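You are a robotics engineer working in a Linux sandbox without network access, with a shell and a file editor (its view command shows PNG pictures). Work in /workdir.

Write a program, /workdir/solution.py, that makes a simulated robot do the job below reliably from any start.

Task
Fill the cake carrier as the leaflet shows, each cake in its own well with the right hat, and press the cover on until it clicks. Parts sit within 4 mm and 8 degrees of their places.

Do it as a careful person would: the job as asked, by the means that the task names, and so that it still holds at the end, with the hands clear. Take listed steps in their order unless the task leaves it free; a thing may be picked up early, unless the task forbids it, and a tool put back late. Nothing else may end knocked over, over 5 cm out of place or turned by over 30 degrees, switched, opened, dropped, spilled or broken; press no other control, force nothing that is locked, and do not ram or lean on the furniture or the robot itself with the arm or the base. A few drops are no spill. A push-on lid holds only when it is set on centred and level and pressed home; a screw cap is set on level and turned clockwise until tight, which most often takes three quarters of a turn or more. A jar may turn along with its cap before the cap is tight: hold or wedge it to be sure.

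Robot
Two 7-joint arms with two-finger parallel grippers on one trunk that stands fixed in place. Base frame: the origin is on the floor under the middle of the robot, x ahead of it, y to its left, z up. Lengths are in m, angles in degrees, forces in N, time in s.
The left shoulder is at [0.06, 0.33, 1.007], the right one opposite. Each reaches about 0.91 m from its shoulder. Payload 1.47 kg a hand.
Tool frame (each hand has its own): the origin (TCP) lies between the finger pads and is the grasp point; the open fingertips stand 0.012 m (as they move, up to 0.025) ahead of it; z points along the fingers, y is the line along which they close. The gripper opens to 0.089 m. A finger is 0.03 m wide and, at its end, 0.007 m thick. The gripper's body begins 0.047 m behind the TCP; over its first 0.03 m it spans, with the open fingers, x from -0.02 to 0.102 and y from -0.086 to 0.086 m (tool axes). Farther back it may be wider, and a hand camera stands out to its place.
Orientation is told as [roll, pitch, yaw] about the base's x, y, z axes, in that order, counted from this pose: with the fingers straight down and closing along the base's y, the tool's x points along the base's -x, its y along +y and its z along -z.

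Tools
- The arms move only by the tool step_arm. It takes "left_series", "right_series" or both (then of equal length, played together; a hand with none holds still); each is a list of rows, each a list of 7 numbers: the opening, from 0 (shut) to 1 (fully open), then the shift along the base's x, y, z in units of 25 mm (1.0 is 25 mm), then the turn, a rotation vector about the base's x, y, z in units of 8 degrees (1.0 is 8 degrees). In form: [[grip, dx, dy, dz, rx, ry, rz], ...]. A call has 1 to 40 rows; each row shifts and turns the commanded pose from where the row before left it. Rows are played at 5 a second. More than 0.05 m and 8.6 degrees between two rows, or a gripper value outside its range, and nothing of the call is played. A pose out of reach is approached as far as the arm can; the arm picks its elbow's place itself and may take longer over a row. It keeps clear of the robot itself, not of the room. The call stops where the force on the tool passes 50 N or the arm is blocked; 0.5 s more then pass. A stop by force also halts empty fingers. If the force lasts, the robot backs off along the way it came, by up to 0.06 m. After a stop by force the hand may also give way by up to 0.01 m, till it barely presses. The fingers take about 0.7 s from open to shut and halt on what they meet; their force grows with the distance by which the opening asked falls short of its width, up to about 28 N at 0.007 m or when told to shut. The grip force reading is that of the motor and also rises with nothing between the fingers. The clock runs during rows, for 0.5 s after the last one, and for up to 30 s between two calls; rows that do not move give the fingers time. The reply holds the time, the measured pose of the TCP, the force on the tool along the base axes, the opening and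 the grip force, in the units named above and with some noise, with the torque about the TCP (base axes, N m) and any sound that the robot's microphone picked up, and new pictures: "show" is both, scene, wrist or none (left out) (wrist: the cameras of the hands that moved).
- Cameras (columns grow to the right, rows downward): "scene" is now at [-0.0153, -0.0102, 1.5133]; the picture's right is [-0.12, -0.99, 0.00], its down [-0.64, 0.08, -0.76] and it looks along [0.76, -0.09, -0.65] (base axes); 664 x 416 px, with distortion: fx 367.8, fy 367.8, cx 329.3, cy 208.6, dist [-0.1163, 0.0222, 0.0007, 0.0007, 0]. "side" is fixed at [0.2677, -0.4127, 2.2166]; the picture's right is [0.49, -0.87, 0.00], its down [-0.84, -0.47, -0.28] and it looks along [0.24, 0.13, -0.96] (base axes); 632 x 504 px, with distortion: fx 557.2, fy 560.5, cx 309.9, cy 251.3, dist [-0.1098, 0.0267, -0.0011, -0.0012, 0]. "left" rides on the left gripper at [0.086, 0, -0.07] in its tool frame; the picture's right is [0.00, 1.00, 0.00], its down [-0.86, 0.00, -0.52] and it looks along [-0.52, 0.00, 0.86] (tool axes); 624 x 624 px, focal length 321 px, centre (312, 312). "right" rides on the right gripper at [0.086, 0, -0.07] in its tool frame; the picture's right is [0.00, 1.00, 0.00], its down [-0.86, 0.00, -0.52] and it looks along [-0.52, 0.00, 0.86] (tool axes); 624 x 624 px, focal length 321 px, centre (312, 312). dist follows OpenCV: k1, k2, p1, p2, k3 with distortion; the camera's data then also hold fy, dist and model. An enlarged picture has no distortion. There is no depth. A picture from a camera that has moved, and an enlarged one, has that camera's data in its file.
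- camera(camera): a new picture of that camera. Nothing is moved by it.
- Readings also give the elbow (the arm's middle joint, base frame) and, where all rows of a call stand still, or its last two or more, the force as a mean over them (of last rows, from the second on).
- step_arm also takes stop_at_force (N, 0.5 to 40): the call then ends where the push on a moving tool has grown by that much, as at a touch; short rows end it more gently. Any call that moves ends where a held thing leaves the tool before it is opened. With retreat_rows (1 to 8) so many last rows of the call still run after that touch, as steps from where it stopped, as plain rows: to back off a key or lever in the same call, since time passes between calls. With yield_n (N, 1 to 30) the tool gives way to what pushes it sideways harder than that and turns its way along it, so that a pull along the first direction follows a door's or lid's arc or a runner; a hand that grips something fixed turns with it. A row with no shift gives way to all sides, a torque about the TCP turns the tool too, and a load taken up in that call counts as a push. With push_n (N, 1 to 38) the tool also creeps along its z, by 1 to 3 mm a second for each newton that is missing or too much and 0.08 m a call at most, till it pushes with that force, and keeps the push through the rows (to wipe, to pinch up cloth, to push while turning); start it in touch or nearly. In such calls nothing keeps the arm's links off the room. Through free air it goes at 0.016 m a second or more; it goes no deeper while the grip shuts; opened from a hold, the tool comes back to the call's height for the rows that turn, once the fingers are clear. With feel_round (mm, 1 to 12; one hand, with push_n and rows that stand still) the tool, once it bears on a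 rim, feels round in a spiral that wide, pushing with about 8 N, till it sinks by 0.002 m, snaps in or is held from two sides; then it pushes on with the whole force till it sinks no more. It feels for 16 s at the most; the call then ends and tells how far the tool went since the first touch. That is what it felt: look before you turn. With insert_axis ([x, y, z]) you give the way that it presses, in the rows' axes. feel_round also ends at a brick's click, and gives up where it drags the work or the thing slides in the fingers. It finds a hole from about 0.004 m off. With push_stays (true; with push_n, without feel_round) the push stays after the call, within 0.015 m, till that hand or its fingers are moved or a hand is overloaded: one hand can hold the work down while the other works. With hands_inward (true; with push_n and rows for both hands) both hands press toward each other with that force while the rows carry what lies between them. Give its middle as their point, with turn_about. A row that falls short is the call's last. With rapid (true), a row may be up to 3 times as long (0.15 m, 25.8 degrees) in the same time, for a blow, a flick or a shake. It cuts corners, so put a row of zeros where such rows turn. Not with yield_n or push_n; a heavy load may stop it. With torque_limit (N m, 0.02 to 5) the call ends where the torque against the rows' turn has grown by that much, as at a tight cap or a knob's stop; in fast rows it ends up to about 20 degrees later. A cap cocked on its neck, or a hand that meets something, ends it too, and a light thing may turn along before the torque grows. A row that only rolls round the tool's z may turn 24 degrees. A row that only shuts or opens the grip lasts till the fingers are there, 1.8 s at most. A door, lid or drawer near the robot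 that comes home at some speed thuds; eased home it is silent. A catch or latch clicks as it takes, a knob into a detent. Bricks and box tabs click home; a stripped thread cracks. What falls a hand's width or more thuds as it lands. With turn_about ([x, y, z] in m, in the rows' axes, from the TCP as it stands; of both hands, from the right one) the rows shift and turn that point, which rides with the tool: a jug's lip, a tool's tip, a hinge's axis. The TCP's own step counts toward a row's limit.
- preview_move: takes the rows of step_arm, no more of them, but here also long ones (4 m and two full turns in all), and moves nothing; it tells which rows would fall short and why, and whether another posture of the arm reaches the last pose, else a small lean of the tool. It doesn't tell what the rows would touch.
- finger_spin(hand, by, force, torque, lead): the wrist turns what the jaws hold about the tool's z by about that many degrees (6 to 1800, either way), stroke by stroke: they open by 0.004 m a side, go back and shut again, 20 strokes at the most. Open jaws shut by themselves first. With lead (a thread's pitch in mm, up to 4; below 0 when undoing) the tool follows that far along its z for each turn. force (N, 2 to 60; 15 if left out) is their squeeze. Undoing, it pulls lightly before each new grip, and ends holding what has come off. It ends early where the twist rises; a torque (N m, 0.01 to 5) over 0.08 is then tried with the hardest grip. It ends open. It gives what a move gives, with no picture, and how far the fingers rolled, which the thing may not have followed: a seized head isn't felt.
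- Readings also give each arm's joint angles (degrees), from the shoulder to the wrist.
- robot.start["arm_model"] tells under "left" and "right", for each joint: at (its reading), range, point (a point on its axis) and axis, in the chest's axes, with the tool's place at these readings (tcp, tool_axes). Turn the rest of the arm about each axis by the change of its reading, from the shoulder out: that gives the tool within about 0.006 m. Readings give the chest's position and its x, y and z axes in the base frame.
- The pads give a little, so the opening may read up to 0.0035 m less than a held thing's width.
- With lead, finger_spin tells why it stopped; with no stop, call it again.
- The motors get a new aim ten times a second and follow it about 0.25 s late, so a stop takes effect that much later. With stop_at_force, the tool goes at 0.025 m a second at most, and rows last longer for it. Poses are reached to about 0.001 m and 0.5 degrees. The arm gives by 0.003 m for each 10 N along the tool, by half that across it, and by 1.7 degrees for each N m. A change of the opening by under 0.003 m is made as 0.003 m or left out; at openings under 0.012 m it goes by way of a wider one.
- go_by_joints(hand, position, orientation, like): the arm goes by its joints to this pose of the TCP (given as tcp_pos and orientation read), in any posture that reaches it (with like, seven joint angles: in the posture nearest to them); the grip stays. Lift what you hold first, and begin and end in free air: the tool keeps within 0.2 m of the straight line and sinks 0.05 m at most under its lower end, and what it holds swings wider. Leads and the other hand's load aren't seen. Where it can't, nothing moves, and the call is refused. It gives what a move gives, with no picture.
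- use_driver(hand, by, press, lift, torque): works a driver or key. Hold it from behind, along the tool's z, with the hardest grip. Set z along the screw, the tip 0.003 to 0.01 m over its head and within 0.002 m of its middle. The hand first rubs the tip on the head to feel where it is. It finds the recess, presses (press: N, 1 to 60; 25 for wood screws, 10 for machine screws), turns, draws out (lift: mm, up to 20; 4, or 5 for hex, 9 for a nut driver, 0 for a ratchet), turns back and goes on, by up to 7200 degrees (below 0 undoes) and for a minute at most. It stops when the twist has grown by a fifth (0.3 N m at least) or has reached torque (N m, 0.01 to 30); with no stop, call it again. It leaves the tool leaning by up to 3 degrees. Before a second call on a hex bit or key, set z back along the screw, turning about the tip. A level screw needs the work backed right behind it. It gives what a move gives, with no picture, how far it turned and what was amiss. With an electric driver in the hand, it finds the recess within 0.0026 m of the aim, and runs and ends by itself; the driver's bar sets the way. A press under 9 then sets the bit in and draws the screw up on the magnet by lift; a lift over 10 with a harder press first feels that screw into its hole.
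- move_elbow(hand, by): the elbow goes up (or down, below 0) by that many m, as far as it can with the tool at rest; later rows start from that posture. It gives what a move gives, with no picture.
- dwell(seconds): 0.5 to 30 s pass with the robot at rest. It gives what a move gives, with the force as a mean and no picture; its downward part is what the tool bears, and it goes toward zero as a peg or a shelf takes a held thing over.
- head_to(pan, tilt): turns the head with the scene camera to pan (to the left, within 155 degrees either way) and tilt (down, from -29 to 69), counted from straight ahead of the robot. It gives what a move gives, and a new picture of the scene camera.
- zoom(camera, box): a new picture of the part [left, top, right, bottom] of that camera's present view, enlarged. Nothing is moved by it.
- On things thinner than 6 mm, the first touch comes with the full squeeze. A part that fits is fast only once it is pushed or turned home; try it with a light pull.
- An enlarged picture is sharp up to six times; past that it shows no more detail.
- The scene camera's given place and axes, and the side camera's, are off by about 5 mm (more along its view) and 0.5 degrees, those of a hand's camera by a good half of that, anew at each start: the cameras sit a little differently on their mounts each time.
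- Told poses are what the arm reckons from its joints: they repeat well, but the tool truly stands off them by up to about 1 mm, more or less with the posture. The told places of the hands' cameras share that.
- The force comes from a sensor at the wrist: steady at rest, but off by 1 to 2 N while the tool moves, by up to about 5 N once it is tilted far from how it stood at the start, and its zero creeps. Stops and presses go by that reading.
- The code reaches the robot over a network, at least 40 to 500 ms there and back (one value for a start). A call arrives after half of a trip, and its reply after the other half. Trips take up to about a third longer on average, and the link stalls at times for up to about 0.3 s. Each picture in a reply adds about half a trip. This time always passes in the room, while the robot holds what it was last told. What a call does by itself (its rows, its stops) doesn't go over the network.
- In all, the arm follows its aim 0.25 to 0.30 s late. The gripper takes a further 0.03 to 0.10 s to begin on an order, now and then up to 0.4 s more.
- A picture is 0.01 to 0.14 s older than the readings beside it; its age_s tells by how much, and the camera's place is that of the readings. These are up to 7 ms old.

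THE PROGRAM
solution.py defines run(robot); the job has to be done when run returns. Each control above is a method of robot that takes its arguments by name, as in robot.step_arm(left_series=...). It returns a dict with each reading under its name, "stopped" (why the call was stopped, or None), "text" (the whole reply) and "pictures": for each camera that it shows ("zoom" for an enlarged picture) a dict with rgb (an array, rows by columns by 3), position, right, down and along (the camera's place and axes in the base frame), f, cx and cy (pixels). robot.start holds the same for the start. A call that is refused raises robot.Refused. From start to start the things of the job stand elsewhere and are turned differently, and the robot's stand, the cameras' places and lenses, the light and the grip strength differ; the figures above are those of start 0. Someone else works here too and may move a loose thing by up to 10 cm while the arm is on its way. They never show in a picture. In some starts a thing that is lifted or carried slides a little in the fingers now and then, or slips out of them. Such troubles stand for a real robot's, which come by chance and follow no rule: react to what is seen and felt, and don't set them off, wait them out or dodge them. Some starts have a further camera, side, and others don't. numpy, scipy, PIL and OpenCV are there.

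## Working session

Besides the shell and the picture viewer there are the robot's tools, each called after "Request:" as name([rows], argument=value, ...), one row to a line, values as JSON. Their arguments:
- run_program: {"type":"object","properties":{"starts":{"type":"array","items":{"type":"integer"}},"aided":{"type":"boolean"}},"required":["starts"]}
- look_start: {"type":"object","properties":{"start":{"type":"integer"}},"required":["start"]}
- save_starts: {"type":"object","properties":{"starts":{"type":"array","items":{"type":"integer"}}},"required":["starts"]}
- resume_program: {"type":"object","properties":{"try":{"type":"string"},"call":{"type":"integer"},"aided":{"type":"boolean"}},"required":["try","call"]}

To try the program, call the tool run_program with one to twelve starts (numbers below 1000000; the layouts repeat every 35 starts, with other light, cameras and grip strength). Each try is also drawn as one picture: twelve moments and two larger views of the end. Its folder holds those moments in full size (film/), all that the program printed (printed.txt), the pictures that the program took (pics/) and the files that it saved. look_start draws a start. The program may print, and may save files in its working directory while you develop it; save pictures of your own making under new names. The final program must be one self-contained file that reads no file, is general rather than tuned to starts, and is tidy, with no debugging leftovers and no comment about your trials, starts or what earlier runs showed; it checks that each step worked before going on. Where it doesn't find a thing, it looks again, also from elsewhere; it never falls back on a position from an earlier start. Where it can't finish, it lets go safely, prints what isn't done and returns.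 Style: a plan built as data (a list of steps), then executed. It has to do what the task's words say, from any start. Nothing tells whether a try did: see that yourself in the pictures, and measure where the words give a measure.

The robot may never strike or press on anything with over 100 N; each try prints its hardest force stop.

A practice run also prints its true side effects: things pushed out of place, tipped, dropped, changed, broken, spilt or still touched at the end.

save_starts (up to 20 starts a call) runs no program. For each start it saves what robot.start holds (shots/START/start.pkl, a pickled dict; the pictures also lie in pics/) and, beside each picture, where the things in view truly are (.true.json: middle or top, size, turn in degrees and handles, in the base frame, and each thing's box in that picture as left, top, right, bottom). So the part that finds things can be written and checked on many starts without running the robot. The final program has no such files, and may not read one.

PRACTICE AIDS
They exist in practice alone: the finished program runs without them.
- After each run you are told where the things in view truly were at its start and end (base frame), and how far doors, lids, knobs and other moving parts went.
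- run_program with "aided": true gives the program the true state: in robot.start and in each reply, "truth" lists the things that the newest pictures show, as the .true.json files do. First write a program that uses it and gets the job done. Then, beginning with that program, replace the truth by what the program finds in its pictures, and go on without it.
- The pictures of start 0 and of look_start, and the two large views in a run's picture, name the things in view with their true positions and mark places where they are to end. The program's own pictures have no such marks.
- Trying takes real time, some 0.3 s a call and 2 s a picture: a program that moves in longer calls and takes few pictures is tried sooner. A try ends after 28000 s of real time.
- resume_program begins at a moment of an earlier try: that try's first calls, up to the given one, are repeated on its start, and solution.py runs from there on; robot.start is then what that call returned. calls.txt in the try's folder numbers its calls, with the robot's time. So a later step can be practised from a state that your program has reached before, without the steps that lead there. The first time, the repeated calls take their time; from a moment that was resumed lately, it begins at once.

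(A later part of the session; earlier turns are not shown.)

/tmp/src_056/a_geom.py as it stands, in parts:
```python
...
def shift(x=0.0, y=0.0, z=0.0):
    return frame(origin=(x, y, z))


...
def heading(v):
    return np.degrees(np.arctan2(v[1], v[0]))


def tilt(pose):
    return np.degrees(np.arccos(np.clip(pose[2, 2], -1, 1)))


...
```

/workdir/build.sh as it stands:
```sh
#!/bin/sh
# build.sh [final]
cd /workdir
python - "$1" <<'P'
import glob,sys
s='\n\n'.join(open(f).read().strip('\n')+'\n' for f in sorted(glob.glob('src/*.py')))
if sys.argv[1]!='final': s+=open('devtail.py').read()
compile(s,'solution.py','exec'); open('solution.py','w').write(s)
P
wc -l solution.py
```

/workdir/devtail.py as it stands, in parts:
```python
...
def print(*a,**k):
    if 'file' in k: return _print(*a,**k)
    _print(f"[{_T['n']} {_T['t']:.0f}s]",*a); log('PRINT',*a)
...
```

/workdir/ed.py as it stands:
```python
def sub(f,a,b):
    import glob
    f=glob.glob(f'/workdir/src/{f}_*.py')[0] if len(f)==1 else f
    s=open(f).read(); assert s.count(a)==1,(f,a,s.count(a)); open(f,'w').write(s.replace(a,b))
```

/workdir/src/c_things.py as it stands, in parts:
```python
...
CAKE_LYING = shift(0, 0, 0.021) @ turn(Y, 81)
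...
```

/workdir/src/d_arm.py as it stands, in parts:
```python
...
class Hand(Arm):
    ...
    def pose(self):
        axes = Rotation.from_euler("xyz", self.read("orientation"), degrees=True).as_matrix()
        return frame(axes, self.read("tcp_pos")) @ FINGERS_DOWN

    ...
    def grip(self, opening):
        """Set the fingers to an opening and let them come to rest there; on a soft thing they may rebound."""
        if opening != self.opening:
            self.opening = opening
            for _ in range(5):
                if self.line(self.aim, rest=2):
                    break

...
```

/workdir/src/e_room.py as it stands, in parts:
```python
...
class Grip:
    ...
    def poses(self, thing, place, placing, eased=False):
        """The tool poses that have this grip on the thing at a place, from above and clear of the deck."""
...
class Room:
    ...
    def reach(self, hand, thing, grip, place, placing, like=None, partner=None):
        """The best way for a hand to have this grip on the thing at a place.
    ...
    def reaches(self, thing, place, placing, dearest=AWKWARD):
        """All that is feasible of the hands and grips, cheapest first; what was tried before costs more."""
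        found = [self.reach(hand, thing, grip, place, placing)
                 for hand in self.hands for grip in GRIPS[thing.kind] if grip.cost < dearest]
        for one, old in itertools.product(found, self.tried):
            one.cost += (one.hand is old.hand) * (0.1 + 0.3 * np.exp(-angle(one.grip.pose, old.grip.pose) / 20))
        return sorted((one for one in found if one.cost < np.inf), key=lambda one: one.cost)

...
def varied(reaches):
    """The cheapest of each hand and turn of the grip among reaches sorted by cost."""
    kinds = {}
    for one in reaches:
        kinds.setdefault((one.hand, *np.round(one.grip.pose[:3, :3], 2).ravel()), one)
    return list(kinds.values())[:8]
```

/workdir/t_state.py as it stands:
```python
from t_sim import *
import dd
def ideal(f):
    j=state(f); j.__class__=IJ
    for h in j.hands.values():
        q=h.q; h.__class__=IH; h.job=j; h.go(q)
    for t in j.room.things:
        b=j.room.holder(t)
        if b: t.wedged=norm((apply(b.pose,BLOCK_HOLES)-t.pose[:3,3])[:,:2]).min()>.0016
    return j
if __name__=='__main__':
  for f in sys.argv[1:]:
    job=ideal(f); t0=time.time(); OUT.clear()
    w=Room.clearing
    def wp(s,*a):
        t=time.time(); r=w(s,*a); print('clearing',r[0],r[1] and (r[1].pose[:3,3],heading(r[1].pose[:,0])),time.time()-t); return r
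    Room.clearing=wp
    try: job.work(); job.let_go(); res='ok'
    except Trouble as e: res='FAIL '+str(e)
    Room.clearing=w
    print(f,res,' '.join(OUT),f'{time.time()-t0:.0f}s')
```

```bash
cd /workdir && ls runs/057_start14/st/ | tail -8; cat t_sim.py | head -80; cp solution.py /tmp/final_v2a.py; timeout 500 python t_state.py runs/057_start14/st/0151_cake.pkl
```

```text
0046_insert.pkl
0070_cake.pkl
0151_cake.pkl
0196_cake.pkl
0242_cake.pkl
0291_cake.pkl
0339_cake.pkl
0381_cake.pkl
"""offline plan simulation with ideal hands: t_sim.py part nparts seed0 nseeds   (seed 0 = real layouts)"""
from dd import *
TB=pickle.load(open('tables.pkl','rb'))
if not os.path.exists('F.pkl'): pickle.dump({**pickle.load(open('/tmp/F0.pkl','rb')),**pickle.load(open('/tmp/F1.pkl','rb'))},open('F.pkl','wb'))
F=pickle.load(open('F.pkl','rb'))
OUT=[]
class IH(Hand):
    q=None
    @property
    def joints(s): return Hand.joints.fget(s) if s.q is None else s.q
    @property
    def pose(s): return Hand.pose.fget(s) if s.q is None else s.aim
    def go(s,q): s.q=q; s.aim=s.tool_pose(q)
    def line(s,pose,*a,**k):
        if np.abs(pose-s.aim).max()>1e-6:
            Q=s.solve(pose)
            if len(Q): s.q=Q[norm(Q-s.q).argmin()]
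        s.aim=pose; return True
    def zoom(s,*a): return 1
    def read(s,w): return s.job.load.grip.width if w=='width' else Hand.read(s,w)
class IJ(Job):
    def sees(s,*a,**k): return True
    def review(s): pass
    def draw_out(s,hat,r): s.hold_down(s.room.holder(hat),r.helper); return s.seize(hat,r)
    def holding(s): return True
    def measure_hold(s): s.load.thing.pose=s.load.hand.pose@inverse(s.load.grip.pose); return True
    def press(s): return True
    def hold_down(s,b,p):
        s.block_home=s.block_home or Place(b.pose,sink=.002); s.swing(p.hand,p.posture,0); p.hand.line(p.pose); OUT.append(f'[hold {p.hand.name} {p.cost:.1f}]')
    def survey(s): pass
    def pick(s,th,goal,*a):
        r=Job.pick(s,th,goal,*a); p=s.room.tried[-1]
        OUT.append(f"{p.hand.name[0]}{tilt(p.grip.pose@FINGERS_DOWN):.0f}"+{.015:'C',.003:'P'}.get(p.grip.width,'')+'!'*int(p.grip.cost>=AWKWARD)+('' if r is goal else '>')); return r
def free(th,things,table,m=.001):
    b=carried(th.pose,th.balls()); L=apply(inverse(table),b[:,:3])
    return (np.abs(L-(.375,0,0))<(.36,.585,1)).all() and Solids([x for t in things if t is not th for x in t.boxes()]).gap(b[None,:,:3],b[:,3])[0]>m
def build(s,seed):
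    r=FakeRobot(pickle.load(open(f'shots/{s}/start.pkl','rb'))); job=IJ(r); room=job.room; room.table=TB[s]; yaw=heading(TB[s][:,0])
    for h in job.hands.values(): h.__class__=IH; h.job=job
    for h,y,lean in zip(job.hands.values(),(.38,-.42),(0,12)):
        S=Solids(room.boxes(h)); h.home=min((h.posture(camera_pose(np.maximum(apply(TB[s],[[.15,y,.47]])[0],(.42,-9,0)),yaw+d,lean),hand_balls(FULL_WIDTH),S) for d in(0,12,-12)),key=lambda x:x[1])[0]; h.go(h.home)
    room.things=T=[Thing(*x) for x in F[s]]
    for k,cs in(('cake',FLAVOURS),('hat',HAT_COLOURS)):
        for c in cs:
            R=np.random.default_rng(s)
            for _ in range(2-sum(t.colour==c for t in T)):
                t=Thing(k,c)
                while t.pose is None or not free(t,T,room.table,.01): t.pose=planar(R.uniform(.45,.7),R.uniform(-.5,.3),R.uniform(0,360))@(HAT_LYING if k=='hat' else np.eye(4))
                T.append(t)
    if s==8: T.append(Thing('cover','',planar(.852,-.465,7)))
    for t in T:
        if t.shape.turns: t.pose=planar(*t.pose[:2,3],heading(t.pose[:,0]))
        if t.kind=='hat':
            t.pose=squared(t.pose); a=apply(t.pose,HAT_BAND)[:,2].min()-TABLE_Z
            if abs(a)<.008: t.pose=shift(z=-a)@t.pose
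    if seed:
        R=np.random.default_rng(seed*100+s); hats=[t for t in T if t.kind=='hat']; T[:]=[t for t in T if t.kind!='hat']
        for t in [t for t in T if t.kind in('cover','base')]+[T[R.integers(len(T))]]:
            if t.kind in('leaflet','block'): continue
            p=t.pose
            for _ in range(30):
                t.pose=shift(*R.uniform(-.06,.06,2))@planar(*p[:2,3],R.uniform(0,360),p[2,3])
                if free(t,T,room.table,.015): break
            else: t.pose=p
        block=next(t for t in T if t.kind=='block')
        for t in hats:
            while 1:
                c=apply(room.table,[[R.uniform(.02,.42),R.uniform(-.58,-.05),0]])[0]
                t.pose=planar(*c[:2],R.uniform(0,360))@HAT_LYING
                if free(t,T,room.table): break
            T.append(t)
    base=next(t for t in T if t.kind=='base')
    job.base=base; room.found={'cover','leaflet'}
    job.plan=make_plan(base,[('lemon','blue'),('chocolate','pink'),('red velvet','green'),('red velvet','green'),('chocolate','pink'),('lemon','blue')],*(h.shoulder for h in job.hands.values()))
    return job
if __name__=='__main__':
  part,n,s0,ns=map(int,sys.argv[1:5])
  for seed in range(s0,s0+ns):
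    for s in SURVEYS[part::n]:
        job=build(s,seed); OUT.clear(); t0=time.time()
clearing None None 2.598716974258423
runs/057_start14/st/0151_cake.pkl FAIL there is no way to take the lemon cake  8s
```

```bash
cd /workdir && cat > /tmp/q14.py <<'P'
import sys; sys.path.insert(0,'/workdir')
from t_state import *
job=ideal('runs/057_start14/st/0151_cake.pkl'); room=job.room
cake=next(t for t in room.things if t.kind=='cake' and tilt(t.pose)>45)
print(cake.pose[:3,3],tilt(cake.pose),heading(cake.pose[:,2]), job.base.pose[:3,3], room.kept_free)
for kf in ([],[(shift(*job.base.middle),(0,0,0),.18)]):
    room.kept_free=kf
    spots=room.spots(cake,cake.middle,CAKE_LYING)
    P=room.picks(cake,np.inf)
    picks=varied(one for one in P if spots and len(one.grip.poses(cake,spots[0],True)))
    print(len(spots),len(P),len(picks))
    t=time.time(); n=0
    for k,spot in enumerate(spots):
        for pick in picks:
            if room.reach(pick.hand,cake,pick.grip,spot,True).cost<np.inf:
                r=room.reaches(cake,spot,False)[:1]
                print(k,spot.pose[:3,3].round(3),bool(r),round(time.time()-t,1)); n+=bool(r)
        if n>3: break
P
timeout 550 python /tmp/q14.py
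```

```text
[ 0.8708 -0.1119  0.7873] 178.8936681535161 6.501544982404234 [ 0.7023 -0.0448  0.7399] []
1699 22 3
0 [ 0.858 -0.137  0.761] False 0.0
1 [ 0.858 -0.137  0.761] False 0.0
1 [ 0.858 -0.137  0.761] False 0.0
2 [ 0.858 -0.137  0.761] False 0.1
3 [ 0.858 -0.137  0.761] False 0.1
3 [ 0.858 -0.137  0.761] False 0.1
4 [ 0.855 -0.097  0.761] False 0.1
15 [ 0.855 -0.097  0.761] False 0.1
18 [ 0.86  -0.177  0.761] False 0.1
31 [ 0.855 -0.097  0.761] False 0.1
34 [ 0.855 -0.097  0.761] False 0.2
44 [ 0.897 -0.135  0.761] False 0.2
48 [ 0.852 -0.057  0.761] False 0.2
55 [ 0.852 -0.057  0.761] False 0.2
131 [ 0.897 -0.135  0.761] False 0.3
135 [ 0.743 -0.225  0.761] True 0.3
193 [ 0.743 -0.225  0.761] False 0.4
210 [ 0.815 -0.1    0.761] False 0.4
216 [ 0.818 -0.14   0.761] False 0.4
230 [ 0.703 -0.228  0.761] False 0.5
251 [ 0.82  -0.18   0.761] False 0.5
251 [ 0.82  -0.18   0.761] False 0.5
256 [ 0.706 -0.268  0.761] True 0.5
258 [ 0.815 -0.1    0.761] False 0.6
271 [ 0.818 -0.14   0.761] False 0.6
271 [ 0.818 -0.14   0.761] False 0.6
292 [ 0.743 -0.225  0.761] False 0.6
298 [ 0.743 -0.225  0.761] False 0.6
298 [ 0.743 -0.225  0.761] False 0.6
315 [ 0.818 -0.14   0.761] False 0.7
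317 [ 0.812 -0.06   0.761] False 0.7
326 [ 0.743 -0.225  0.761] False 0.7
344 [ 0.82  -0.18   0.761] False 0.7
345 [ 0.706 -0.268  0.761] False 0.7
383 [ 0.703 -0.228  0.761] False 0.8
384 [ 0.781 -0.183  0.761] False 0.8
389 [ 0.706 -0.268  0.761] True 0.9
394 [ 0.706 -0.268  0.761] False 0.9
404 [ 0.706 -0.268  0.761] False 0.9
404 [ 0.706 -0.268  0.761] False 0.9
405 [ 0.746 -0.265  0.761] False 0.9
413 [ 0.703 -0.228  0.761] False 1.0
414 [ 0.818 -0.14   0.761] False 1.0
416 [ 0.781 -0.183  0.761] False 1.0
439 [ 0.809 -0.02   0.761] False 1.0
454 [ 0.82  -0.18   0.761] False 1.0
499 [0.755 0.176 0.761] False 1.1
525 [ 0.746 -0.265  0.761] False 1.1
534 [ 0.82  -0.18   0.761] False 1.1
539 [ 0.743 -0.225  0.761] False 1.1
539 [ 0.743 -0.225  0.761] False 1.2
540 [ 0.741 -0.186  0.761] False 1.2
541 [0.758 0.136 0.761] True 1.3
1394 22 3
13 [ 0.897 -0.135  0.761] False 0.0
64 [ 0.897 -0.135  0.761] False 0.1
233 [ 0.706 -0.268  0.761] False 0.2
233 [ 0.706 -0.268  0.761] False 0.2
271 [ 0.86  -0.177  0.761] False 0.2
305 [ 0.746 -0.265  0.761] False 0.2
322 [ 0.706 -0.268  0.761] False 0.3
384 [ 0.783 -0.223  0.761] False 0.3
390 [ 0.706 -0.268  0.761] True 0.4
390 [ 0.706 -0.268  0.761] True 0.4
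393 [0.755 0.176 0.761] False 0.4
404 [ 0.709 -0.308  0.761] True 0.5
459 [ 0.746 -0.265  0.761] False 0.5
470 [ 0.709 -0.308  0.761] False 0.5
496 [ 0.706 -0.268  0.761] False 0.6
520 [ 0.746 -0.265  0.761] False 0.6
549 [ 0.709 -0.308  0.761] False 0.6
549 [ 0.709 -0.308  0.761] False 0.6
549 [ 0.709 -0.308  0.761] False 0.7
563 [ 0.746 -0.265  0.761] False 0.7
569 [ 0.746 -0.265  0.761] False 0.7
569 [ 0.746 -0.265  0.761] False 0.7
584 [ 0.746 -0.265  0.761] False 0.7
584 [ 0.746 -0.265  0.761] False 0.8
593 [ 0.706 -0.268  0.761] False 0.8
595 [ 0.846 -0.539  0.761] False 0.8
613 [ 0.709 -0.308  0.761] False 0.8
645 [ 0.709 -0.308  0.761] False 0.8
648 [ 0.666 -0.271  0.761] False 0.9
648 [ 0.666 -0.271  0.761] False 0.9
672 [ 0.709 -0.308  0.761] False 0.9
672 [ 0.709 -0.308  0.761] False 0.9
686 [ 0.709 -0.308  0.761] False 0.9
724 [ 0.669 -0.311  0.761] False 1.0
761 [ 0.666 -0.271  0.761] False 1.0
765 [0.715 0.174 0.761] True 1.0
```

```bash
cd /workdir && python - <<'P'
from ed import sub
sub('e',"self.spots(cake, cake.middle, CAKE_LYING)[:300]","self.spots(cake, cake.middle, CAKE_LYING)")
P
./build.sh && timeout 500 python t_state.py runs/057_start14/st/0151_cake.pkl; ./build.sh final; awk 'length>120' solution.py; cp solution.py /tmp/final_v2.py; md5sum solution.py
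```

```text
2095 solution.py
runs/057_start14/st/0151_cake.pkl ok r115!> l35 r25 l25 l25 l10 r45 r66 r92> r66 r105> r66 r92> r66 r105> r66 r66 r45 38s
1987 solution.py
2ea504c6acd954e6b94fbf8034bf31a5  solution.py
```

Request:
run_program(starts=[1400,1401,1402,1403,1404,1405,1406,1407,1408,1409,1410,1411])

```text
start 1400: the program ran to its end; ended at 1019 s after 481 calls; force stops 0; side effects: none; picture: runs/058_start1400/film.png
truly, at the start (base frame, m): teal carrier base middle [0.674, -0.088, 0.751], turned 93.0 degrees; white six well insert middle [0.775, 0.228, 0.761], turned -89.0 degrees; lemon bite cake middle [0.628, 0.232, 0.767], turned -88.0 degrees; blue hat pick middle [0.724, -0.506, 0.75], turned -86.0 degrees; red velvet bite cake middle [0.511, 0.326, 0.767], turned 150.0 degrees; green hat pick middle [0.701, -0.44, 0.75], turned -139.0 degrees; chocolate bite cake middle [0.609, 0.321, 0.767], turned 6.0 degrees; pink hat pick middle [0.544, -0.156, 0.75], turned 0.0 degrees; chocolate bite cake middle [0.611, 0.139, 0.767], turned -40.0 degrees; pink hat pick middle [0.543, -0.594, 0.751], turned 126.0 degrees; red velvet bite cake middle [0.502, 0.13, 0.765], turned -94.0 degrees; green hat pick middle [0.804, -0.297, 0.751], turned -169.0 degrees; lemon bite cake middle [0.531, 0.241, 0.767], turned 4.0 degrees; blue hat pick middle [0.694, -0.239, 0.751], turned -4.0 degrees; clear carrier cover middle [0.86, -0.425, 0.811], turned -162.0 degrees; small baking sheet middle [0.587, 0.23, 0.742], turned -88.0 degrees
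truly, at the end (base frame, m): teal carrier base middle [0.676, -0.089, 0.751], turned 92.0 degrees; white six well insert middle [0.677, -0.09, 0.765], turned -88.0 degrees; lemon bite cake middle [0.635, -0.016, 0.767], turned -54.0 degrees; blue hat pick middle [0.635, -0.016, 0.806], turned -74.0 degrees; red velvet bite cake middle [0.638, -0.092, 0.767], turned 131.0 degrees; green hat pick middle [0.638, -0.093, 0.806], turned -129.0 degrees; chocolate bite cake middle [0.715, -0.013, 0.767], turned -43.0 degrees; pink hat pick middle [0.641, -0.167, 0.806], turned -89.0 degrees; chocolate bite cake middle [0.641, -0.167, 0.767], turned -30.0 degrees; pink hat pick middle [0.715, -0.014, 0.806], turned -58.0 degrees; red velvet bite cake middle [0.718, -0.089, 0.767], turned -125.0 degrees; green hat pick middle [0.719, -0.088, 0.806], turned -80.0 degrees; lemon bite cake middle [0.721, -0.164, 0.767], turned 5.0 degrees; blue hat pick middle [0.721, -0.164, 0.806], turned -63.0 degrees; clear carrier cover middle [0.676, -0.089, 0.815], turned -88.0 degrees; pick block middle [0.596, -0.377, 0.752], turned -87.0 degrees
The carrier is filled and its cover has clicked home.

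start 1401: the program ran to its end; ended at 1260 s after 673 calls; force stops 0; side effects: none; picture: runs/058_start1401/film.png
truly, at the start (base frame, m): teal carrier base middle [0.615, -0.089, 0.751], turned -88.0 degrees; white six well insert middle [0.694, 0.209, 0.761], turned -97.0 degrees; lemon bite cake middle [0.548, 0.209, 0.767], turned -91.0 degrees; blue hat pick middle [0.449, -0.608, 0.751], turned -148.0 degrees; red velvet bite cake middle [0.43, 0.31, 0.766], turned -106.0 degrees; green hat pick middle [0.814, -0.303, 0.75], turned 157.0 degrees; chocolate bite cake middle [0.56, 0.418, 0.763], turned 99.0 degrees; pink hat pick middle [0.758, -0.026, 0.75], turned -2.0 degrees; chocolate bite cake middle [0.553, 0.139, 0.767], turned -88.0 degrees; pink hat pick middle [0.749, -0.188, 0.75], turned 9.0 degrees; red velvet bite cake middle [0.465, 0.122, 0.767], turned -91.0 degrees; green hat pick middle [0.564, -0.465, 0.75], turned -83.0 degrees; lemon bite cake middle [0.448, 0.216, 0.767], turned -75.0 degrees; blue hat pick middle [0.528, -0.283, 0.757], turned 69.0 degrees; clear carrier cover middle [0.723, -0.457, 0.811], turned -172.0 degrees; small baking sheet middle [0.507, 0.21, 0.742], turned -91.0 degrees
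truly, at the end (base frame, m): teal carrier base middle [0.618, -0.089, 0.751], turned -88.0 degrees; white six well insert middle [0.618, -0.089, 0.765], turned -88.0 degrees; lemon bite cake middle [0.577, -0.015, 0.767], turned -129.0 degrees; blue hat pick middle [0.577, -0.015, 0.806], turned 35.0 degrees; red velvet bite cake middle [0.58, -0.09, 0.767], turned -99.0 degrees; green hat pick middle [0.58, -0.09, 0.806], turned -12.0 degrees; chocolate bite cake middle [0.657, -0.013, 0.767], turned 47.0 degrees; pink hat pick middle [0.656, -0.012, 0.806], turned -137.0 degrees; chocolate bite cake middle [0.582, -0.166, 0.767], turned -155.0 degrees; pink hat pick middle [0.582, -0.167, 0.806], turned -56.0 degrees; red velvet bite cake middle [0.659, -0.088, 0.767], turned -139.0 degrees; green hat pick middle [0.66, -0.087, 0.806], turned -30.0 degrees; lemon bite cake middle [0.661, -0.163, 0.767], turned -80.0 degrees; blue hat pick middle [0.662, -0.163, 0.806], turned -54.0 degrees; clear carrier cover middle [0.618, -0.089, 0.815], turned -88.0 degrees; small baking sheet middle [0.507, 0.21, 0.742], turned -91.0 degrees
the grip on the lemon cake missed
the green hat does not go into its place
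the green hat does not go into its place
The carrier is filled and its cover has clicked home.

start 1402: the program ran to its end; ended at 1413 s after 765 calls; force stops 0; side effects: none; picture: runs/058_start1402/film.png
truly, at the start (base frame, m): teal carrier base middle [0.582, -0.187, 0.751], turned -9.0 degrees; white six well insert middle [0.69, 0.099, 0.761], turned -93.0 degrees; lemon bite cake middle [0.537, 0.111, 0.767], turned -95.0 degrees; blue hat pick middle [0.455, -0.67, 0.75], turned 116.0 degrees; red velvet bite cake middle [0.524, 0.329, 0.763], turned -114.0 degrees; green hat pick middle [0.387, -0.433, 0.751], turned 108.0 degrees; chocolate bite cake middle [0.74, 0.267, 0.763], turned -161.0 degrees; pink hat pick middle [0.41, -0.331, 0.751], turned -171.0 degrees; chocolate bite cake middle [0.546, -0.013, 0.767], turned 3.0 degrees; pink hat pick middle [0.497, -0.357, 0.751], turned 175.0 degrees; red velvet bite cake middle [0.421, 0.045, 0.767], turned 15.0 degrees; green hat pick middle [0.77, -0.351, 0.75], turned -128.0 degrees; lemon bite cake middle [0.455, 0.117, 0.767], turned -95.0 degrees; blue hat pick middle [0.501, -0.562, 0.75], turned 81.0 degrees; clear carrier cover middle [0.675, -0.528, 0.811], turned -42.0 degrees; pick block middle [0.439, -0.464, 0.752], turned -95.0 degrees
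truly, at the end (base frame, m): teal carrier base middle [0.585, -0.186, 0.751], turned -9.0 degrees; white six well insert middle [0.586, -0.185, 0.765], turned -9.0 degrees; lemon bite cake middle [0.668, -0.157, 0.767], turned -104.0 degrees; blue hat pick middle [0.667, -0.156, 0.806], turned -174.0 degrees; red velvet bite cake middle [0.593, -0.145, 0.767], turned 131.0 degrees; green hat pick middle [0.58, -0.223, 0.806], turned 162.0 degrees; chocolate bite cake middle [0.516, -0.132, 0.767], turned -133.0 degrees; pink hat pick middle [0.516, -0.132, 0.806], turned -39.0 degrees; chocolate bite cake middle [0.655, -0.235, 0.767], turned -63.0 degrees; pink hat pick middle [0.655, -0.235, 0.806], turned -152.0 degrees; red velvet bite cake middle [0.58, -0.224, 0.767], turned 32.0 degrees; green hat pick middle [0.593, -0.145, 0.806], turned -52.0 degrees; lemon bite cake middle [0.505, -0.213, 0.767], turned -163.0 degrees; blue hat pick middle [0.506, -0.213, 0.806], turned 101.0 degrees; clear carrier cover middle [0.585, -0.186, 0.815], turned -9.0 degrees; pick block middle [0.439, -0.464, 0.752], turned -95.0 degrees
the red velvet cake slipped out of the fingers
the pink hat does not go into its place
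the pink hat does not go into its place
the pink hat does not go into its place
the green hat does not go into its place
the green hat does not go into its place
The carrier is filled and its cover has clicked home.

start 1403: the program ran to its end; ended at 852 s after 467 calls; force stops 0; side effects: none; picture: runs/058_start1403/film.png
truly, at the start (base frame, m): teal carrier base middle [0.698, -0.08, 0.751], turned 71.0 degrees; white six well insert middle [0.732, 0.239, 0.761], turned -99.0 degrees; lemon bite cake middle [0.572, 0.227, 0.767], turned -91.0 degrees; blue hat pick middle [0.599, -0.582, 0.75], turned -108.0 degrees; red velvet bite cake middle [0.463, 0.372, 0.766], turned -134.0 degrees; green hat pick middle [0.458, -0.435, 0.751], turned -6.0 degrees; chocolate bite cake middle [0.59, 0.437, 0.763], turned 161.0 degrees; pink hat pick middle [0.462, -0.566, 0.75], turned 41.0 degrees; chocolate bite cake middle [0.57, 0.139, 0.767], turned -91.0 degrees; pink hat pick middle [0.419, -0.393, 0.75], turned 80.0 degrees; red velvet bite cake middle [0.462, 0.158, 0.767], turned -174.0 degrees; green hat pick middle [0.498, -0.209, 0.759], turned -179.0 degrees; lemon bite cake middle [0.442, 0.231, 0.765], turned 166.0 degrees; blue hat pick middle [0.745, -0.545, 0.75], turned -81.0 degrees; clear carrier cover middle [0.732, -0.384, 0.811], turned -178.0 degrees; small baking sheet middle [0.531, 0.227, 0.742], turned -91.0 degrees
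truly, at the end (base frame, m): teal carrier base middle [0.703, -0.077, 0.751], turned 71.0 degrees; white six well insert middle [0.703, -0.076, 0.765], turned -109.0 degrees; lemon bite cake middle [0.716, -0.162, 0.767], turned -134.0 degrees; blue hat pick middle [0.691, 0.007, 0.806], turned -131.0 degrees; red velvet bite cake middle [0.666, -0.063, 0.767], turned 178.0 degrees; green hat pick middle [0.666, -0.063, 0.806], turned -111.0 degrees; chocolate bite cake middle [0.64, -0.136, 0.767], turned 88.0 degrees; pink hat pick middle [0.641, -0.135, 0.806], turned -85.0 degrees; chocolate bite cake middle [0.766, -0.019, 0.767], turned -112.0 degrees; pink hat pick middle [0.767, -0.019, 0.806], turned -15.0 degrees; red velvet bite cake middle [0.742, -0.09, 0.767], turned 99.0 degrees; green hat pick middle [0.741, -0.091, 0.806], turned -89.0 degrees; lemon bite cake middle [0.691, 0.008, 0.767], turned 176.0 degrees; blue hat pick middle [0.717, -0.161, 0.806], turned -94.0 degrees; clear carrier cover middle [0.703, -0.077, 0.815], turned -109.0 degrees; pick block middle [0.507, -0.367, 0.752], turned -91.0 degrees
The carrier is filled and its cover has clicked home.

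start 1404: the program ran to its end; ended at 830 s after 419 calls; force stops 0; side effects: none; picture: runs/058_start1404/film.png
truly, at the start (base frame, m): teal carrier base middle [0.659, -0.071, 0.751], turned 177.0 degrees; white six well insert middle [0.774, 0.298, 0.761], turned -84.0 degrees; lemon bite cake middle [0.628, 0.291, 0.767], turned -17.0 degrees; blue hat pick middle [0.486, -0.261, 0.75], turned 105.0 degrees; red velvet bite cake middle [0.483, 0.375, 0.766], turned -114.0 degrees; green hat pick middle [0.497, -0.16, 0.75], turned -2.0 degrees; chocolate bite cake middle [0.618, 0.392, 0.767], turned 1.0 degrees; pink hat pick middle [0.765, 0.072, 0.75], turned -90.0 degrees; chocolate bite cake middle [0.607, 0.205, 0.767], turned -90.0 degrees; pink hat pick middle [0.472, -0.107, 0.75], turned -11.0 degrees; red velvet bite cake middle [0.513, 0.162, 0.767], turned -154.0 degrees; green hat pick middle [0.49, -0.028, 0.751], turned 1.0 degrees; lemon bite cake middle [0.526, 0.294, 0.767], turned -90.0 degrees; blue hat pick middle [0.486, -0.362, 0.75], turned 134.0 degrees; clear carrier cover middle [0.784, -0.353, 0.811], turned 160.0 degrees; small baking sheet middle [0.567, 0.293, 0.742], turned -90.0 degrees
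truly, at the end (base frame, m): teal carrier base middle [0.662, -0.068, 0.751], turned 177.0 degrees; white six well insert middle [0.662, -0.068, 0.765], turned 177.0 degrees; lemon bite cake middle [0.741, -0.032, 0.767], turned -66.0 degrees; blue hat pick middle [0.741, -0.031, 0.806], turned -165.0 degrees; red velvet bite cake middle [0.664, -0.029, 0.767], turned 151.0 degrees; green hat pick middle [0.66, -0.107, 0.806], turned -75.0 degrees; chocolate bite cake middle [0.589, -0.023, 0.767], turned 10.0 degrees; pink hat pick middle [0.589, -0.024, 0.806], turned -146.0 degrees; chocolate bite cake middle [0.737, -0.111, 0.767], turned -98.0 degrees; pink hat pick middle [0.737, -0.11, 0.806], turned 8.0 degrees; red velvet bite cake middle [0.66, -0.107, 0.767], turned -128.0 degrees; green hat pick middle [0.665, -0.029, 0.806], turned -141.0 degrees; lemon bite cake middle [0.585, -0.104, 0.767], turned -112.0 degrees; blue hat pick middle [0.584, -0.104, 0.806], turned -159.0 degrees; clear carrier cover middle [0.662, -0.068, 0.815], turned 177.0 degrees; pick block middle [0.557, -0.324, 0.752], turned -89.0 degrees
The carrier is filled and its cover has clicked home.

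start 1405: the program ran to its end; ended at 844 s after 477 calls; force stops 0; side effects: none; picture: runs/058_start1405/film.png
truly, at the start (base frame, m): teal carrier base middle [0.726, -0.09, 0.751], turned -91.0 degrees; white six well insert middle [0.815, 0.236, 0.761], turned 87.0 degrees; lemon bite cake middle [0.679, 0.207, 0.767], turned -94.0 degrees; blue hat pick middle [0.538, -0.141, 0.751], turned 15.0 degrees; red velvet bite cake middle [0.596, 0.362, 0.765], turned -124.0 degrees; green hat pick middle [0.508, -0.414, 0.751], turned -142.0 degrees; chocolate bite cake middle [0.686, 0.295, 0.767], turned -94.0 degrees; pink hat pick middle [0.608, -0.015, 0.751], turned -37.0 degrees; chocolate bite cake middle [0.656, 0.12, 0.767], turned -8.0 degrees; pink hat pick middle [0.496, -0.525, 0.751], turned 57.0 degrees; red velvet bite cake middle [0.59, 0.126, 0.767], turned -94.0 degrees; green hat pick middle [0.642, -0.601, 0.751], turned -171.0 degrees; lemon bite cake middle [0.556, 0.223, 0.766], turned -138.0 degrees; blue hat pick middle [0.602, -0.153, 0.75], turned -137.0 degrees; clear carrier cover middle [0.838, -0.448, 0.811], turned 57.0 degrees; pick block middle [0.564, -0.387, 0.752], turned -94.0 degrees
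truly, at the end (base frame, m): teal carrier base middle [0.728, -0.088, 0.751], turned -91.0 degrees; white six well insert middle [0.728, -0.088, 0.765], turned 89.0 degrees; lemon bite cake middle [0.691, -0.012, 0.767], turned -137.0 degrees; blue hat pick middle [0.767, -0.165, 0.806], turned -63.0 degrees; red velvet bite cake middle [0.689, -0.088, 0.767], turned -127.0 degrees; green hat pick middle [0.688, -0.088, 0.806], turned -53.0 degrees; chocolate bite cake middle [0.77, -0.014, 0.767], turned -149.0 degrees; pink hat pick middle [0.687, -0.162, 0.806], turned -86.0 degrees; chocolate bite cake middle [0.687, -0.162, 0.767], turned -4.0 degrees; pink hat pick middle [0.771, -0.014, 0.806], turned 85.0 degrees; red velvet bite cake middle [0.769, -0.09, 0.767], turned -102.0 degrees; green hat pick middle [0.769, -0.089, 0.806], turned 12.0 degrees; lemon bite cake middle [0.767, -0.165, 0.767], turned -131.0 degrees; blue hat pick middle [0.691, -0.012, 0.806], turned -89.0 degrees; clear carrier cover middle [0.728, -0.088, 0.815], turned 89.0 degrees; pick block middle [0.564, -0.387, 0.752], turned -94.0 degrees
The carrier is filled and its cover has clicked home.

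start 1406: the program ran to its end; ended at 1072 s after 574 calls; force stops 0; side effects: none; picture: runs/058_start1406/film.png
truly, at the start (base frame, m): teal carrier base middle [0.625, -0.177, 0.751], turned -95.0 degrees; white six well insert middle [0.737, 0.141, 0.761], turned -93.0 degrees; lemon bite cake middle [0.604, 0.128, 0.767], turned -95.0 degrees; blue hat pick middle [0.509, -0.378, 0.78], turned -171.0 degrees; red velvet bite cake middle [0.504, 0.212, 0.767], turned -120.0 degrees; green hat pick middle [0.445, -0.615, 0.757], turned 158.0 degrees; chocolate bite cake middle [0.611, 0.215, 0.767], turned -95.0 degrees; pink hat pick middle [0.639, -0.701, 0.75], turned 155.0 degrees; chocolate bite cake middle [0.596, 0.04, 0.767], turned -95.0 degrees; pink hat pick middle [0.717, -0.277, 0.758], turned 107.0 degrees; red velvet bite cake middle [0.487, -0.035, 0.763], turned 102.0 degrees; green hat pick middle [0.418, -0.421, 0.751], turned -44.0 degrees; lemon bite cake middle [0.522, 0.135, 0.767], turned -95.0 degrees; blue hat pick middle [0.786, -0.38, 0.751], turned 60.0 degrees; clear carrier cover middle [0.647, -0.471, 0.811], turned -97.0 degrees; small baking sheet middle [0.563, 0.131, 0.742], turned -95.0 degrees
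truly, at the end (base frame, m): teal carrier base middle [0.625, -0.177, 0.751], turned -95.0 degrees; white six well insert middle [0.625, -0.177, 0.765], turned -95.0 degrees; lemon bite cake middle [0.659, -0.256, 0.767], turned -178.0 degrees; blue hat pick middle [0.659, -0.256, 0.806], turned -116.0 degrees; red velvet bite cake middle [0.585, -0.174, 0.767], turned -118.0 degrees; green hat pick middle [0.666, -0.179, 0.806], turned 50.0 degrees; chocolate bite cake middle [0.67, -0.105, 0.767], turned -136.0 degrees; pink hat pick middle [0.671, -0.105, 0.806], turned -90.0 degrees; chocolate bite cake middle [0.58, -0.25, 0.767], turned -165.0 degrees; pink hat pick middle [0.58, -0.249, 0.806], turned -89.0 degrees; red velvet bite cake middle [0.665, -0.179, 0.767], turned 77.0 degrees; green hat pick middle [0.585, -0.174, 0.806], turned 9.0 degrees; lemon bite cake middle [0.591, -0.099, 0.767], turned -62.0 degrees; blue hat pick middle [0.59, -0.098, 0.806], turned -45.0 degrees; clear carrier cover middle [0.625, -0.177, 0.815], turned 85.0 degrees; pick block middle [0.491, -0.451, 0.752], turned -102.0 degrees
The carrier is filled and its cover has clicked home.

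start 1407: the program ran to its end; ended at 815 s after 471 calls; force stops 0; side effects: none; picture: runs/058_start1407/film.png
truly, at the start (base frame, m): teal carrier base middle [0.673, 0.038, 0.751], turned 25.0 degrees; white six well insert middle [0.744, 0.359, 0.761], turned -87.0 degrees; lemon bite cake middle [0.585, 0.352, 0.767], turned -78.0 degrees; blue hat pick middle [0.693, -0.17, 0.75], turned -174.0 degrees; red velvet bite cake middle [0.486, 0.421, 0.767], turned -78.0 degrees; green hat pick middle [0.661, -0.371, 0.75], turned 147.0 degrees; chocolate bite cake middle [0.599, 0.524, 0.763], turned 141.0 degrees; pink hat pick middle [0.53, -0.369, 0.751], turned 162.0 degrees; chocolate bite cake middle [0.577, 0.275, 0.767], turned -157.0 degrees; pink hat pick middle [0.591, -0.457, 0.75], turned 61.0 degrees; red velvet bite cake middle [0.507, 0.228, 0.767], turned 30.0 degrees; green hat pick middle [0.537, -0.153, 0.751], turned -22.0 degrees; lemon bite cake middle [0.505, 0.335, 0.767], turned -78.0 degrees; blue hat pick middle [0.676, -0.3, 0.751], turned -153.0 degrees; clear carrier cover middle [0.854, -0.273, 0.811], turned -8.0 degrees; small baking sheet middle [0.545, 0.343, 0.742], turned -78.0 degrees
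truly, at the end (base frame, m): teal carrier base middle [0.677, 0.041, 0.751], turned 25.0 degrees; white six well insert middle [0.677, 0.041, 0.765], turned -154.0 degrees; lemon bite cake middle [0.729, 0.109, 0.767], turned -113.0 degrees; blue hat pick middle [0.73, 0.109, 0.806], turned -96.0 degrees; red velvet bite cake middle [0.66, 0.076, 0.767], turned -132.0 degrees; green hat pick middle [0.695, 0.003, 0.806], turned -39.0 degrees; chocolate bite cake middle [0.591, 0.043, 0.767], turned 21.0 degrees; pink hat pick middle [0.763, 0.037, 0.806], turned -35.0 degrees; chocolate bite cake middle [0.763, 0.036, 0.767], turned -149.0 degrees; pink hat pick middle [0.592, 0.043, 0.806], turned 24.0 degrees; red velvet bite cake middle [0.695, 0.004, 0.767], turned -4.0 degrees; green hat pick middle [0.659, 0.076, 0.806], turned -103.0 degrees; lemon bite cake middle [0.626, -0.029, 0.767], turned -93.0 degrees; blue hat pick middle [0.626, -0.03, 0.806], turned -38.0 degrees; clear carrier cover middle [0.677, 0.041, 0.815], turned 25.0 degrees; small baking sheet middle [0.545, 0.343, 0.742], turned -78.0 degrees
The carrier is filled and its cover has clicked home.

start 1408: the program ran to its end; ended at 910 s after 531 calls; force stops 0; side effects: none; picture: runs/058_start1408/film.png
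truly, at the start (base frame, m): teal carrier base middle [0.599, -0.162, 0.751], turned 157.0 degrees; white six well insert middle [0.735, 0.137, 0.761], turned -87.0 degrees; lemon bite cake middle [0.579, 0.175, 0.767], turned -92.0 degrees; blue hat pick middle [0.634, -0.391, 0.751], turned 94.0 degrees; red velvet bite cake middle [0.526, 0.363, 0.763], turned -70.0 degrees; green hat pick middle [0.58, -0.546, 0.751], turned -55.0 degrees; chocolate bite cake middle [0.63, 0.323, 0.765], turned -6.0 degrees; pink hat pick middle [0.452, -0.377, 0.75], turned -136.0 degrees; chocolate bite cake middle [0.576, 0.087, 0.767], turned -92.0 degrees; pink hat pick middle [0.581, -0.352, 0.751], turned 112.0 degrees; red velvet bite cake middle [0.494, 0.09, 0.767], turned -92.0 degrees; green hat pick middle [0.413, -0.398, 0.75], turned 117.0 degrees; lemon bite cake middle [0.483, 0.191, 0.767], turned -12.0 degrees; blue hat pick middle [0.545, -0.288, 0.75], turned 28.0 degrees; clear carrier cover middle [0.852, -0.465, 0.811], turned 7.0 degrees; small baking sheet middle [0.538, 0.176, 0.742], turned -92.0 degrees
truly, at the end (base frame, m): teal carrier base middle [0.601, -0.162, 0.751], turned 157.0 degrees; white six well insert middle [0.601, -0.162, 0.765], turned -23.0 degrees; lemon bite cake middle [0.686, -0.156, 0.767], turned -125.0 degrees; blue hat pick middle [0.687, -0.156, 0.806], turned -69.0 degrees; red velvet bite cake middle [0.617, -0.127, 0.767], turned -177.0 degrees; green hat pick middle [0.617, -0.127, 0.806], turned -59.0 degrees; chocolate bite cake middle [0.547, -0.098, 0.767], turned -17.0 degrees; pink hat pick middle [0.546, -0.098, 0.806], turned 148.0 degrees; chocolate bite cake middle [0.656, -0.229, 0.767], turned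 -92.0 degrees; pink hat pick middle [0.656, -0.229, 0.806], turned -65.0 degrees; red velvet bite cake middle [0.586, -0.199, 0.767], turned -84.0 degrees; green hat pick middle [0.586, -0.2, 0.806], turned 148.0 degrees; lemon bite cake middle [0.516, -0.171, 0.767], turned -42.0 degrees; blue hat pick middle [0.516, -0.171, 0.806], turned -73.0 degrees; clear carrier cover middle [0.601, -0.162, 0.815], turned -23.0 degrees; pick block middle [0.484, -0.445, 0.752], turned -93.0 degrees
the right arm refused a move: it found no way there; nothing moved
The carrier is filled and its cover has clicked home.

start 1409: the program ran to its end; ended at 918 s after 462 calls; force stops 0; side effects: none; picture: runs/058_start1409/film.png
truly, at the start (base frame, m): teal carrier base middle [0.703, -0.053, 0.751], turned 168.0 degrees; white six well insert middle [0.797, 0.245, 0.761], turned -86.0 degrees; lemon bite cake middle [0.609, 0.257, 0.767], turned -87.0 degrees; blue hat pick middle [0.859, -0.49, 0.751], turned -96.0 degrees; red velvet bite cake middle [0.534, 0.399, 0.766], turned 142.0 degrees; green hat pick middle [0.525, -0.445, 0.751], turned -135.0 degrees; chocolate bite cake middle [0.613, 0.4, 0.766], turned 127.0 degrees; pink hat pick middle [0.538, -0.359, 0.759], turned -97.0 degrees; chocolate bite cake middle [0.615, 0.169, 0.767], turned -87.0 degrees; pink hat pick middle [0.496, -0.27, 0.75], turned 99.0 degrees; red velvet bite cake middle [0.506, 0.127, 0.767], turned -53.0 degrees; green hat pick middle [0.732, -0.526, 0.751], turned -168.0 degrees; lemon bite cake middle [0.527, 0.252, 0.767], turned -87.0 degrees; blue hat pick middle [0.661, -0.436, 0.75], turned -177.0 degrees; clear carrier cover middle [0.791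, -0.335, 0.811], turned -176.0 degrees; pick block middle [0.584, -0.355, 0.752], turned -88.0 degrees
truly, at the end (base frame, m): teal carrier base middle [0.704, -0.052, 0.751], turned 167.0 degrees; white six well insert middle [0.704, -0.053, 0.765], turned 167.0 degrees; lemon bite cake middle [0.787, -0.03, 0.767], turned -129.0 degrees; blue hat pick middle [0.787, -0.03, 0.806], turned -133.0 degrees; red velvet bite cake middle [0.714, -0.013, 0.767], turned 42.0 degrees; green hat pick middle [0.715, -0.012, 0.806], turned -69.0 degrees; chocolate bite cake middle [0.64, 0.003, 0.767], turned 115.0 degrees; pink hat pick middle [0.77, -0.109, 0.806], turned -78.0 degrees; chocolate bite cake middle [0.769, -0.109, 0.767], turned -89.0 degrees; pink hat pick middle [0.64, 0.003, 0.806], turned 17.0 degrees; red velvet bite cake middle [0.696, -0.091, 0.767], turned -27.0 degrees; green hat pick middle [0.696, -0.091, 0.806], turned 12.0 degrees; lemon bite cake middle [0.621, -0.074, 0.767], turned -105.0 degrees; blue hat pick middle [0.621, -0.075, 0.806], turned -12.0 degrees; clear carrier cover middle [0.704, -0.052, 0.815], turned 167.0 degrees; small baking sheet middle [0.568, 0.255, 0.742], turned -87.0 degrees
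The carrier is filled and its cover has clicked home.

start 1410: the program ran to its end; ended at 904 s after 483 calls; force stops 0; side effects: none; picture: runs/058_start1410/film.png
truly, at the start (base frame, m): teal carrier base middle [0.609, -0.043, 0.751], turned -93.0 degrees; white six well insert middle [0.709, 0.313, 0.761], turned 92.0 degrees; lemon bite cake middle [0.543, 0.302, 0.767], turned -93.0 degrees; blue hat pick middle [0.55, -0.535, 0.75], turned 74.0 degrees; red velvet bite cake middle [0.419, 0.426, 0.765], turned -68.0 degrees; green hat pick middle [0.6, -0.467, 0.75], turned -98.0 degrees; chocolate bite cake middle [0.548, 0.39, 0.767], turned -93.0 degrees; pink hat pick middle [0.459, 0.033, 0.751], turned 154.0 degrees; chocolate bite cake middle [0.538, 0.214, 0.767], turned -93.0 degrees; pink hat pick middle [0.49, 0.015, 0.751], turned 160.0 degrees; red velvet bite cake middle [0.453, 0.152, 0.765], turned 15.0 degrees; green hat pick middle [0.762, -0.129, 0.751], turned 24.0 degrees; lemon bite cake middle [0.461, 0.307, 0.767], turned -93.0 degrees; blue hat pick middle [0.474, -0.06, 0.75], turned -61.0 degrees; clear carrier cover middle [0.743, -0.352, 0.811], turned -174.0 degrees; pick block middle [0.534, -0.344, 0.752], turned -93.0 degrees
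truly, at the end (base frame, m): teal carrier base middle [0.61, -0.043, 0.751], turned -93.0 degrees; white six well insert middle [0.61, -0.043, 0.765], turned 87.0 degrees; lemon bite cake middle [0.646, -0.121, 0.767], turned -144.0 degrees; blue hat pick middle [0.573, 0.035, 0.806], turned 31.0 degrees; red velvet bite cake middle [0.57, -0.041, 0.767], turned -110.0 degrees; green hat pick middle [0.65, -0.046, 0.806], turned -95.0 degrees; chocolate bite cake middle [0.567, -0.117, 0.767], turned -138.0 degrees; pink hat pick middle [0.654, 0.032, 0.806], turned -136.0 degrees; chocolate bite cake middle [0.654, 0.032, 0.767], turned -145.0 degrees; pink hat pick middle [0.567, -0.117, 0.806], turned 35.0 degrees; red velvet bite cake middle [0.651, -0.045, 0.767], turned 27.0 degrees; green hat pick middle [0.57, -0.041, 0.806], turned -47.0 degrees; lemon bite cake middle [0.573, 0.035, 0.767], turned -62.0 degrees; blue hat pick middle [0.646, -0.121, 0.806], turned 4.0 degrees; clear carrier cover middle [0.61, -0.043, 0.815], turned -93.0 degrees; pick block middle [0.534, -0.344, 0.752], turned -93.0 degrees
The carrier is filled and its cover has clicked home.

start 1411: the program ran to its end; ended at 1096 s after 512 calls; force stops 0; side effects: none; picture: runs/058_start1411/film.png
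truly, at the start (base frame, m): teal carrier base middle [0.715, -0.021, 0.751], turned -15.0 degrees; white six well insert middle [0.83, 0.293, 0.761], turned -89.0 degrees; lemon bite cake middle [0.622, 0.287, 0.767], turned -86.0 degrees; blue hat pick middle [0.527, -0.131, 0.751], turned -176.0 degrees; red velvet bite cake middle [0.527, 0.429, 0.765], turned -164.0 degrees; green hat pick middle [0.513, -0.344, 0.75], turned 154.0 degrees; chocolate bite cake middle [0.634, 0.377, 0.767], turned -19.0 degrees; pink hat pick middle [0.697, -0.185, 0.751], turned -83.0 degrees; chocolate bite cake middle [0.628, 0.2, 0.767], turned -86.0 degrees; pink hat pick middle [0.62, -0.586, 0.75], turned 179.0 degrees; red velvet bite cake middle [0.547, 0.193, 0.767], turned -86.0 degrees; green hat pick middle [0.552, 0.002, 0.75], turned -122.0 degrees; lemon bite cake middle [0.54, 0.281, 0.767], turned -86.0 degrees; blue hat pick middle [0.539, -0.359, 0.76], turned -105.0 degrees; clear carrier cover middle [0.769, -0.419, 0.811], turned -102.0 degrees; pick block middle [0.58, -0.323, 0.752], turned -90.0 degrees
truly, at the end (base frame, m): teal carrier base middle [0.721, -0.019, 0.751], turned -15.0 degrees; white six well insert middle [0.721, -0.019, 0.765], turned -15.0 degrees; lemon bite cake middle [0.805, 0.0, 0.767], turned -138.0 degrees; blue hat pick middle [0.804, 0.001, 0.806], turned -127.0 degrees; red velvet bite cake middle [0.732, 0.019, 0.767], turned 84.0 degrees; green hat pick middle [0.712, -0.057, 0.806], turned -82.0 degrees; chocolate bite cake middle [0.659, 0.039, 0.767], turned -19.0 degrees; pink hat pick middle [0.659, 0.04, 0.806], turned -141.0 degrees; chocolate bite cake middle [0.785, -0.077, 0.767], turned -100.0 degrees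; pink hat pick middle [0.786, -0.078, 0.806], turned -53.0 degrees; red velvet bite cake middle [0.712, -0.057, 0.767], turned -58.0 degrees; green hat pick middle [0.733, 0.019, 0.806], turned -55.0 degrees; lemon bite cake middle [0.638, -0.038, 0.767], turned -120.0 degrees; blue hat pick middle [0.638, -0.038, 0.806], turned -71.0 degrees; clear carrier cover middle [0.721, -0.019, 0.815], turned -15.0 degrees; pick block middle [0.58, -0.323, 0.752], turned -90.0 degrees
The carrier is filled and its cover has clicked home.
```

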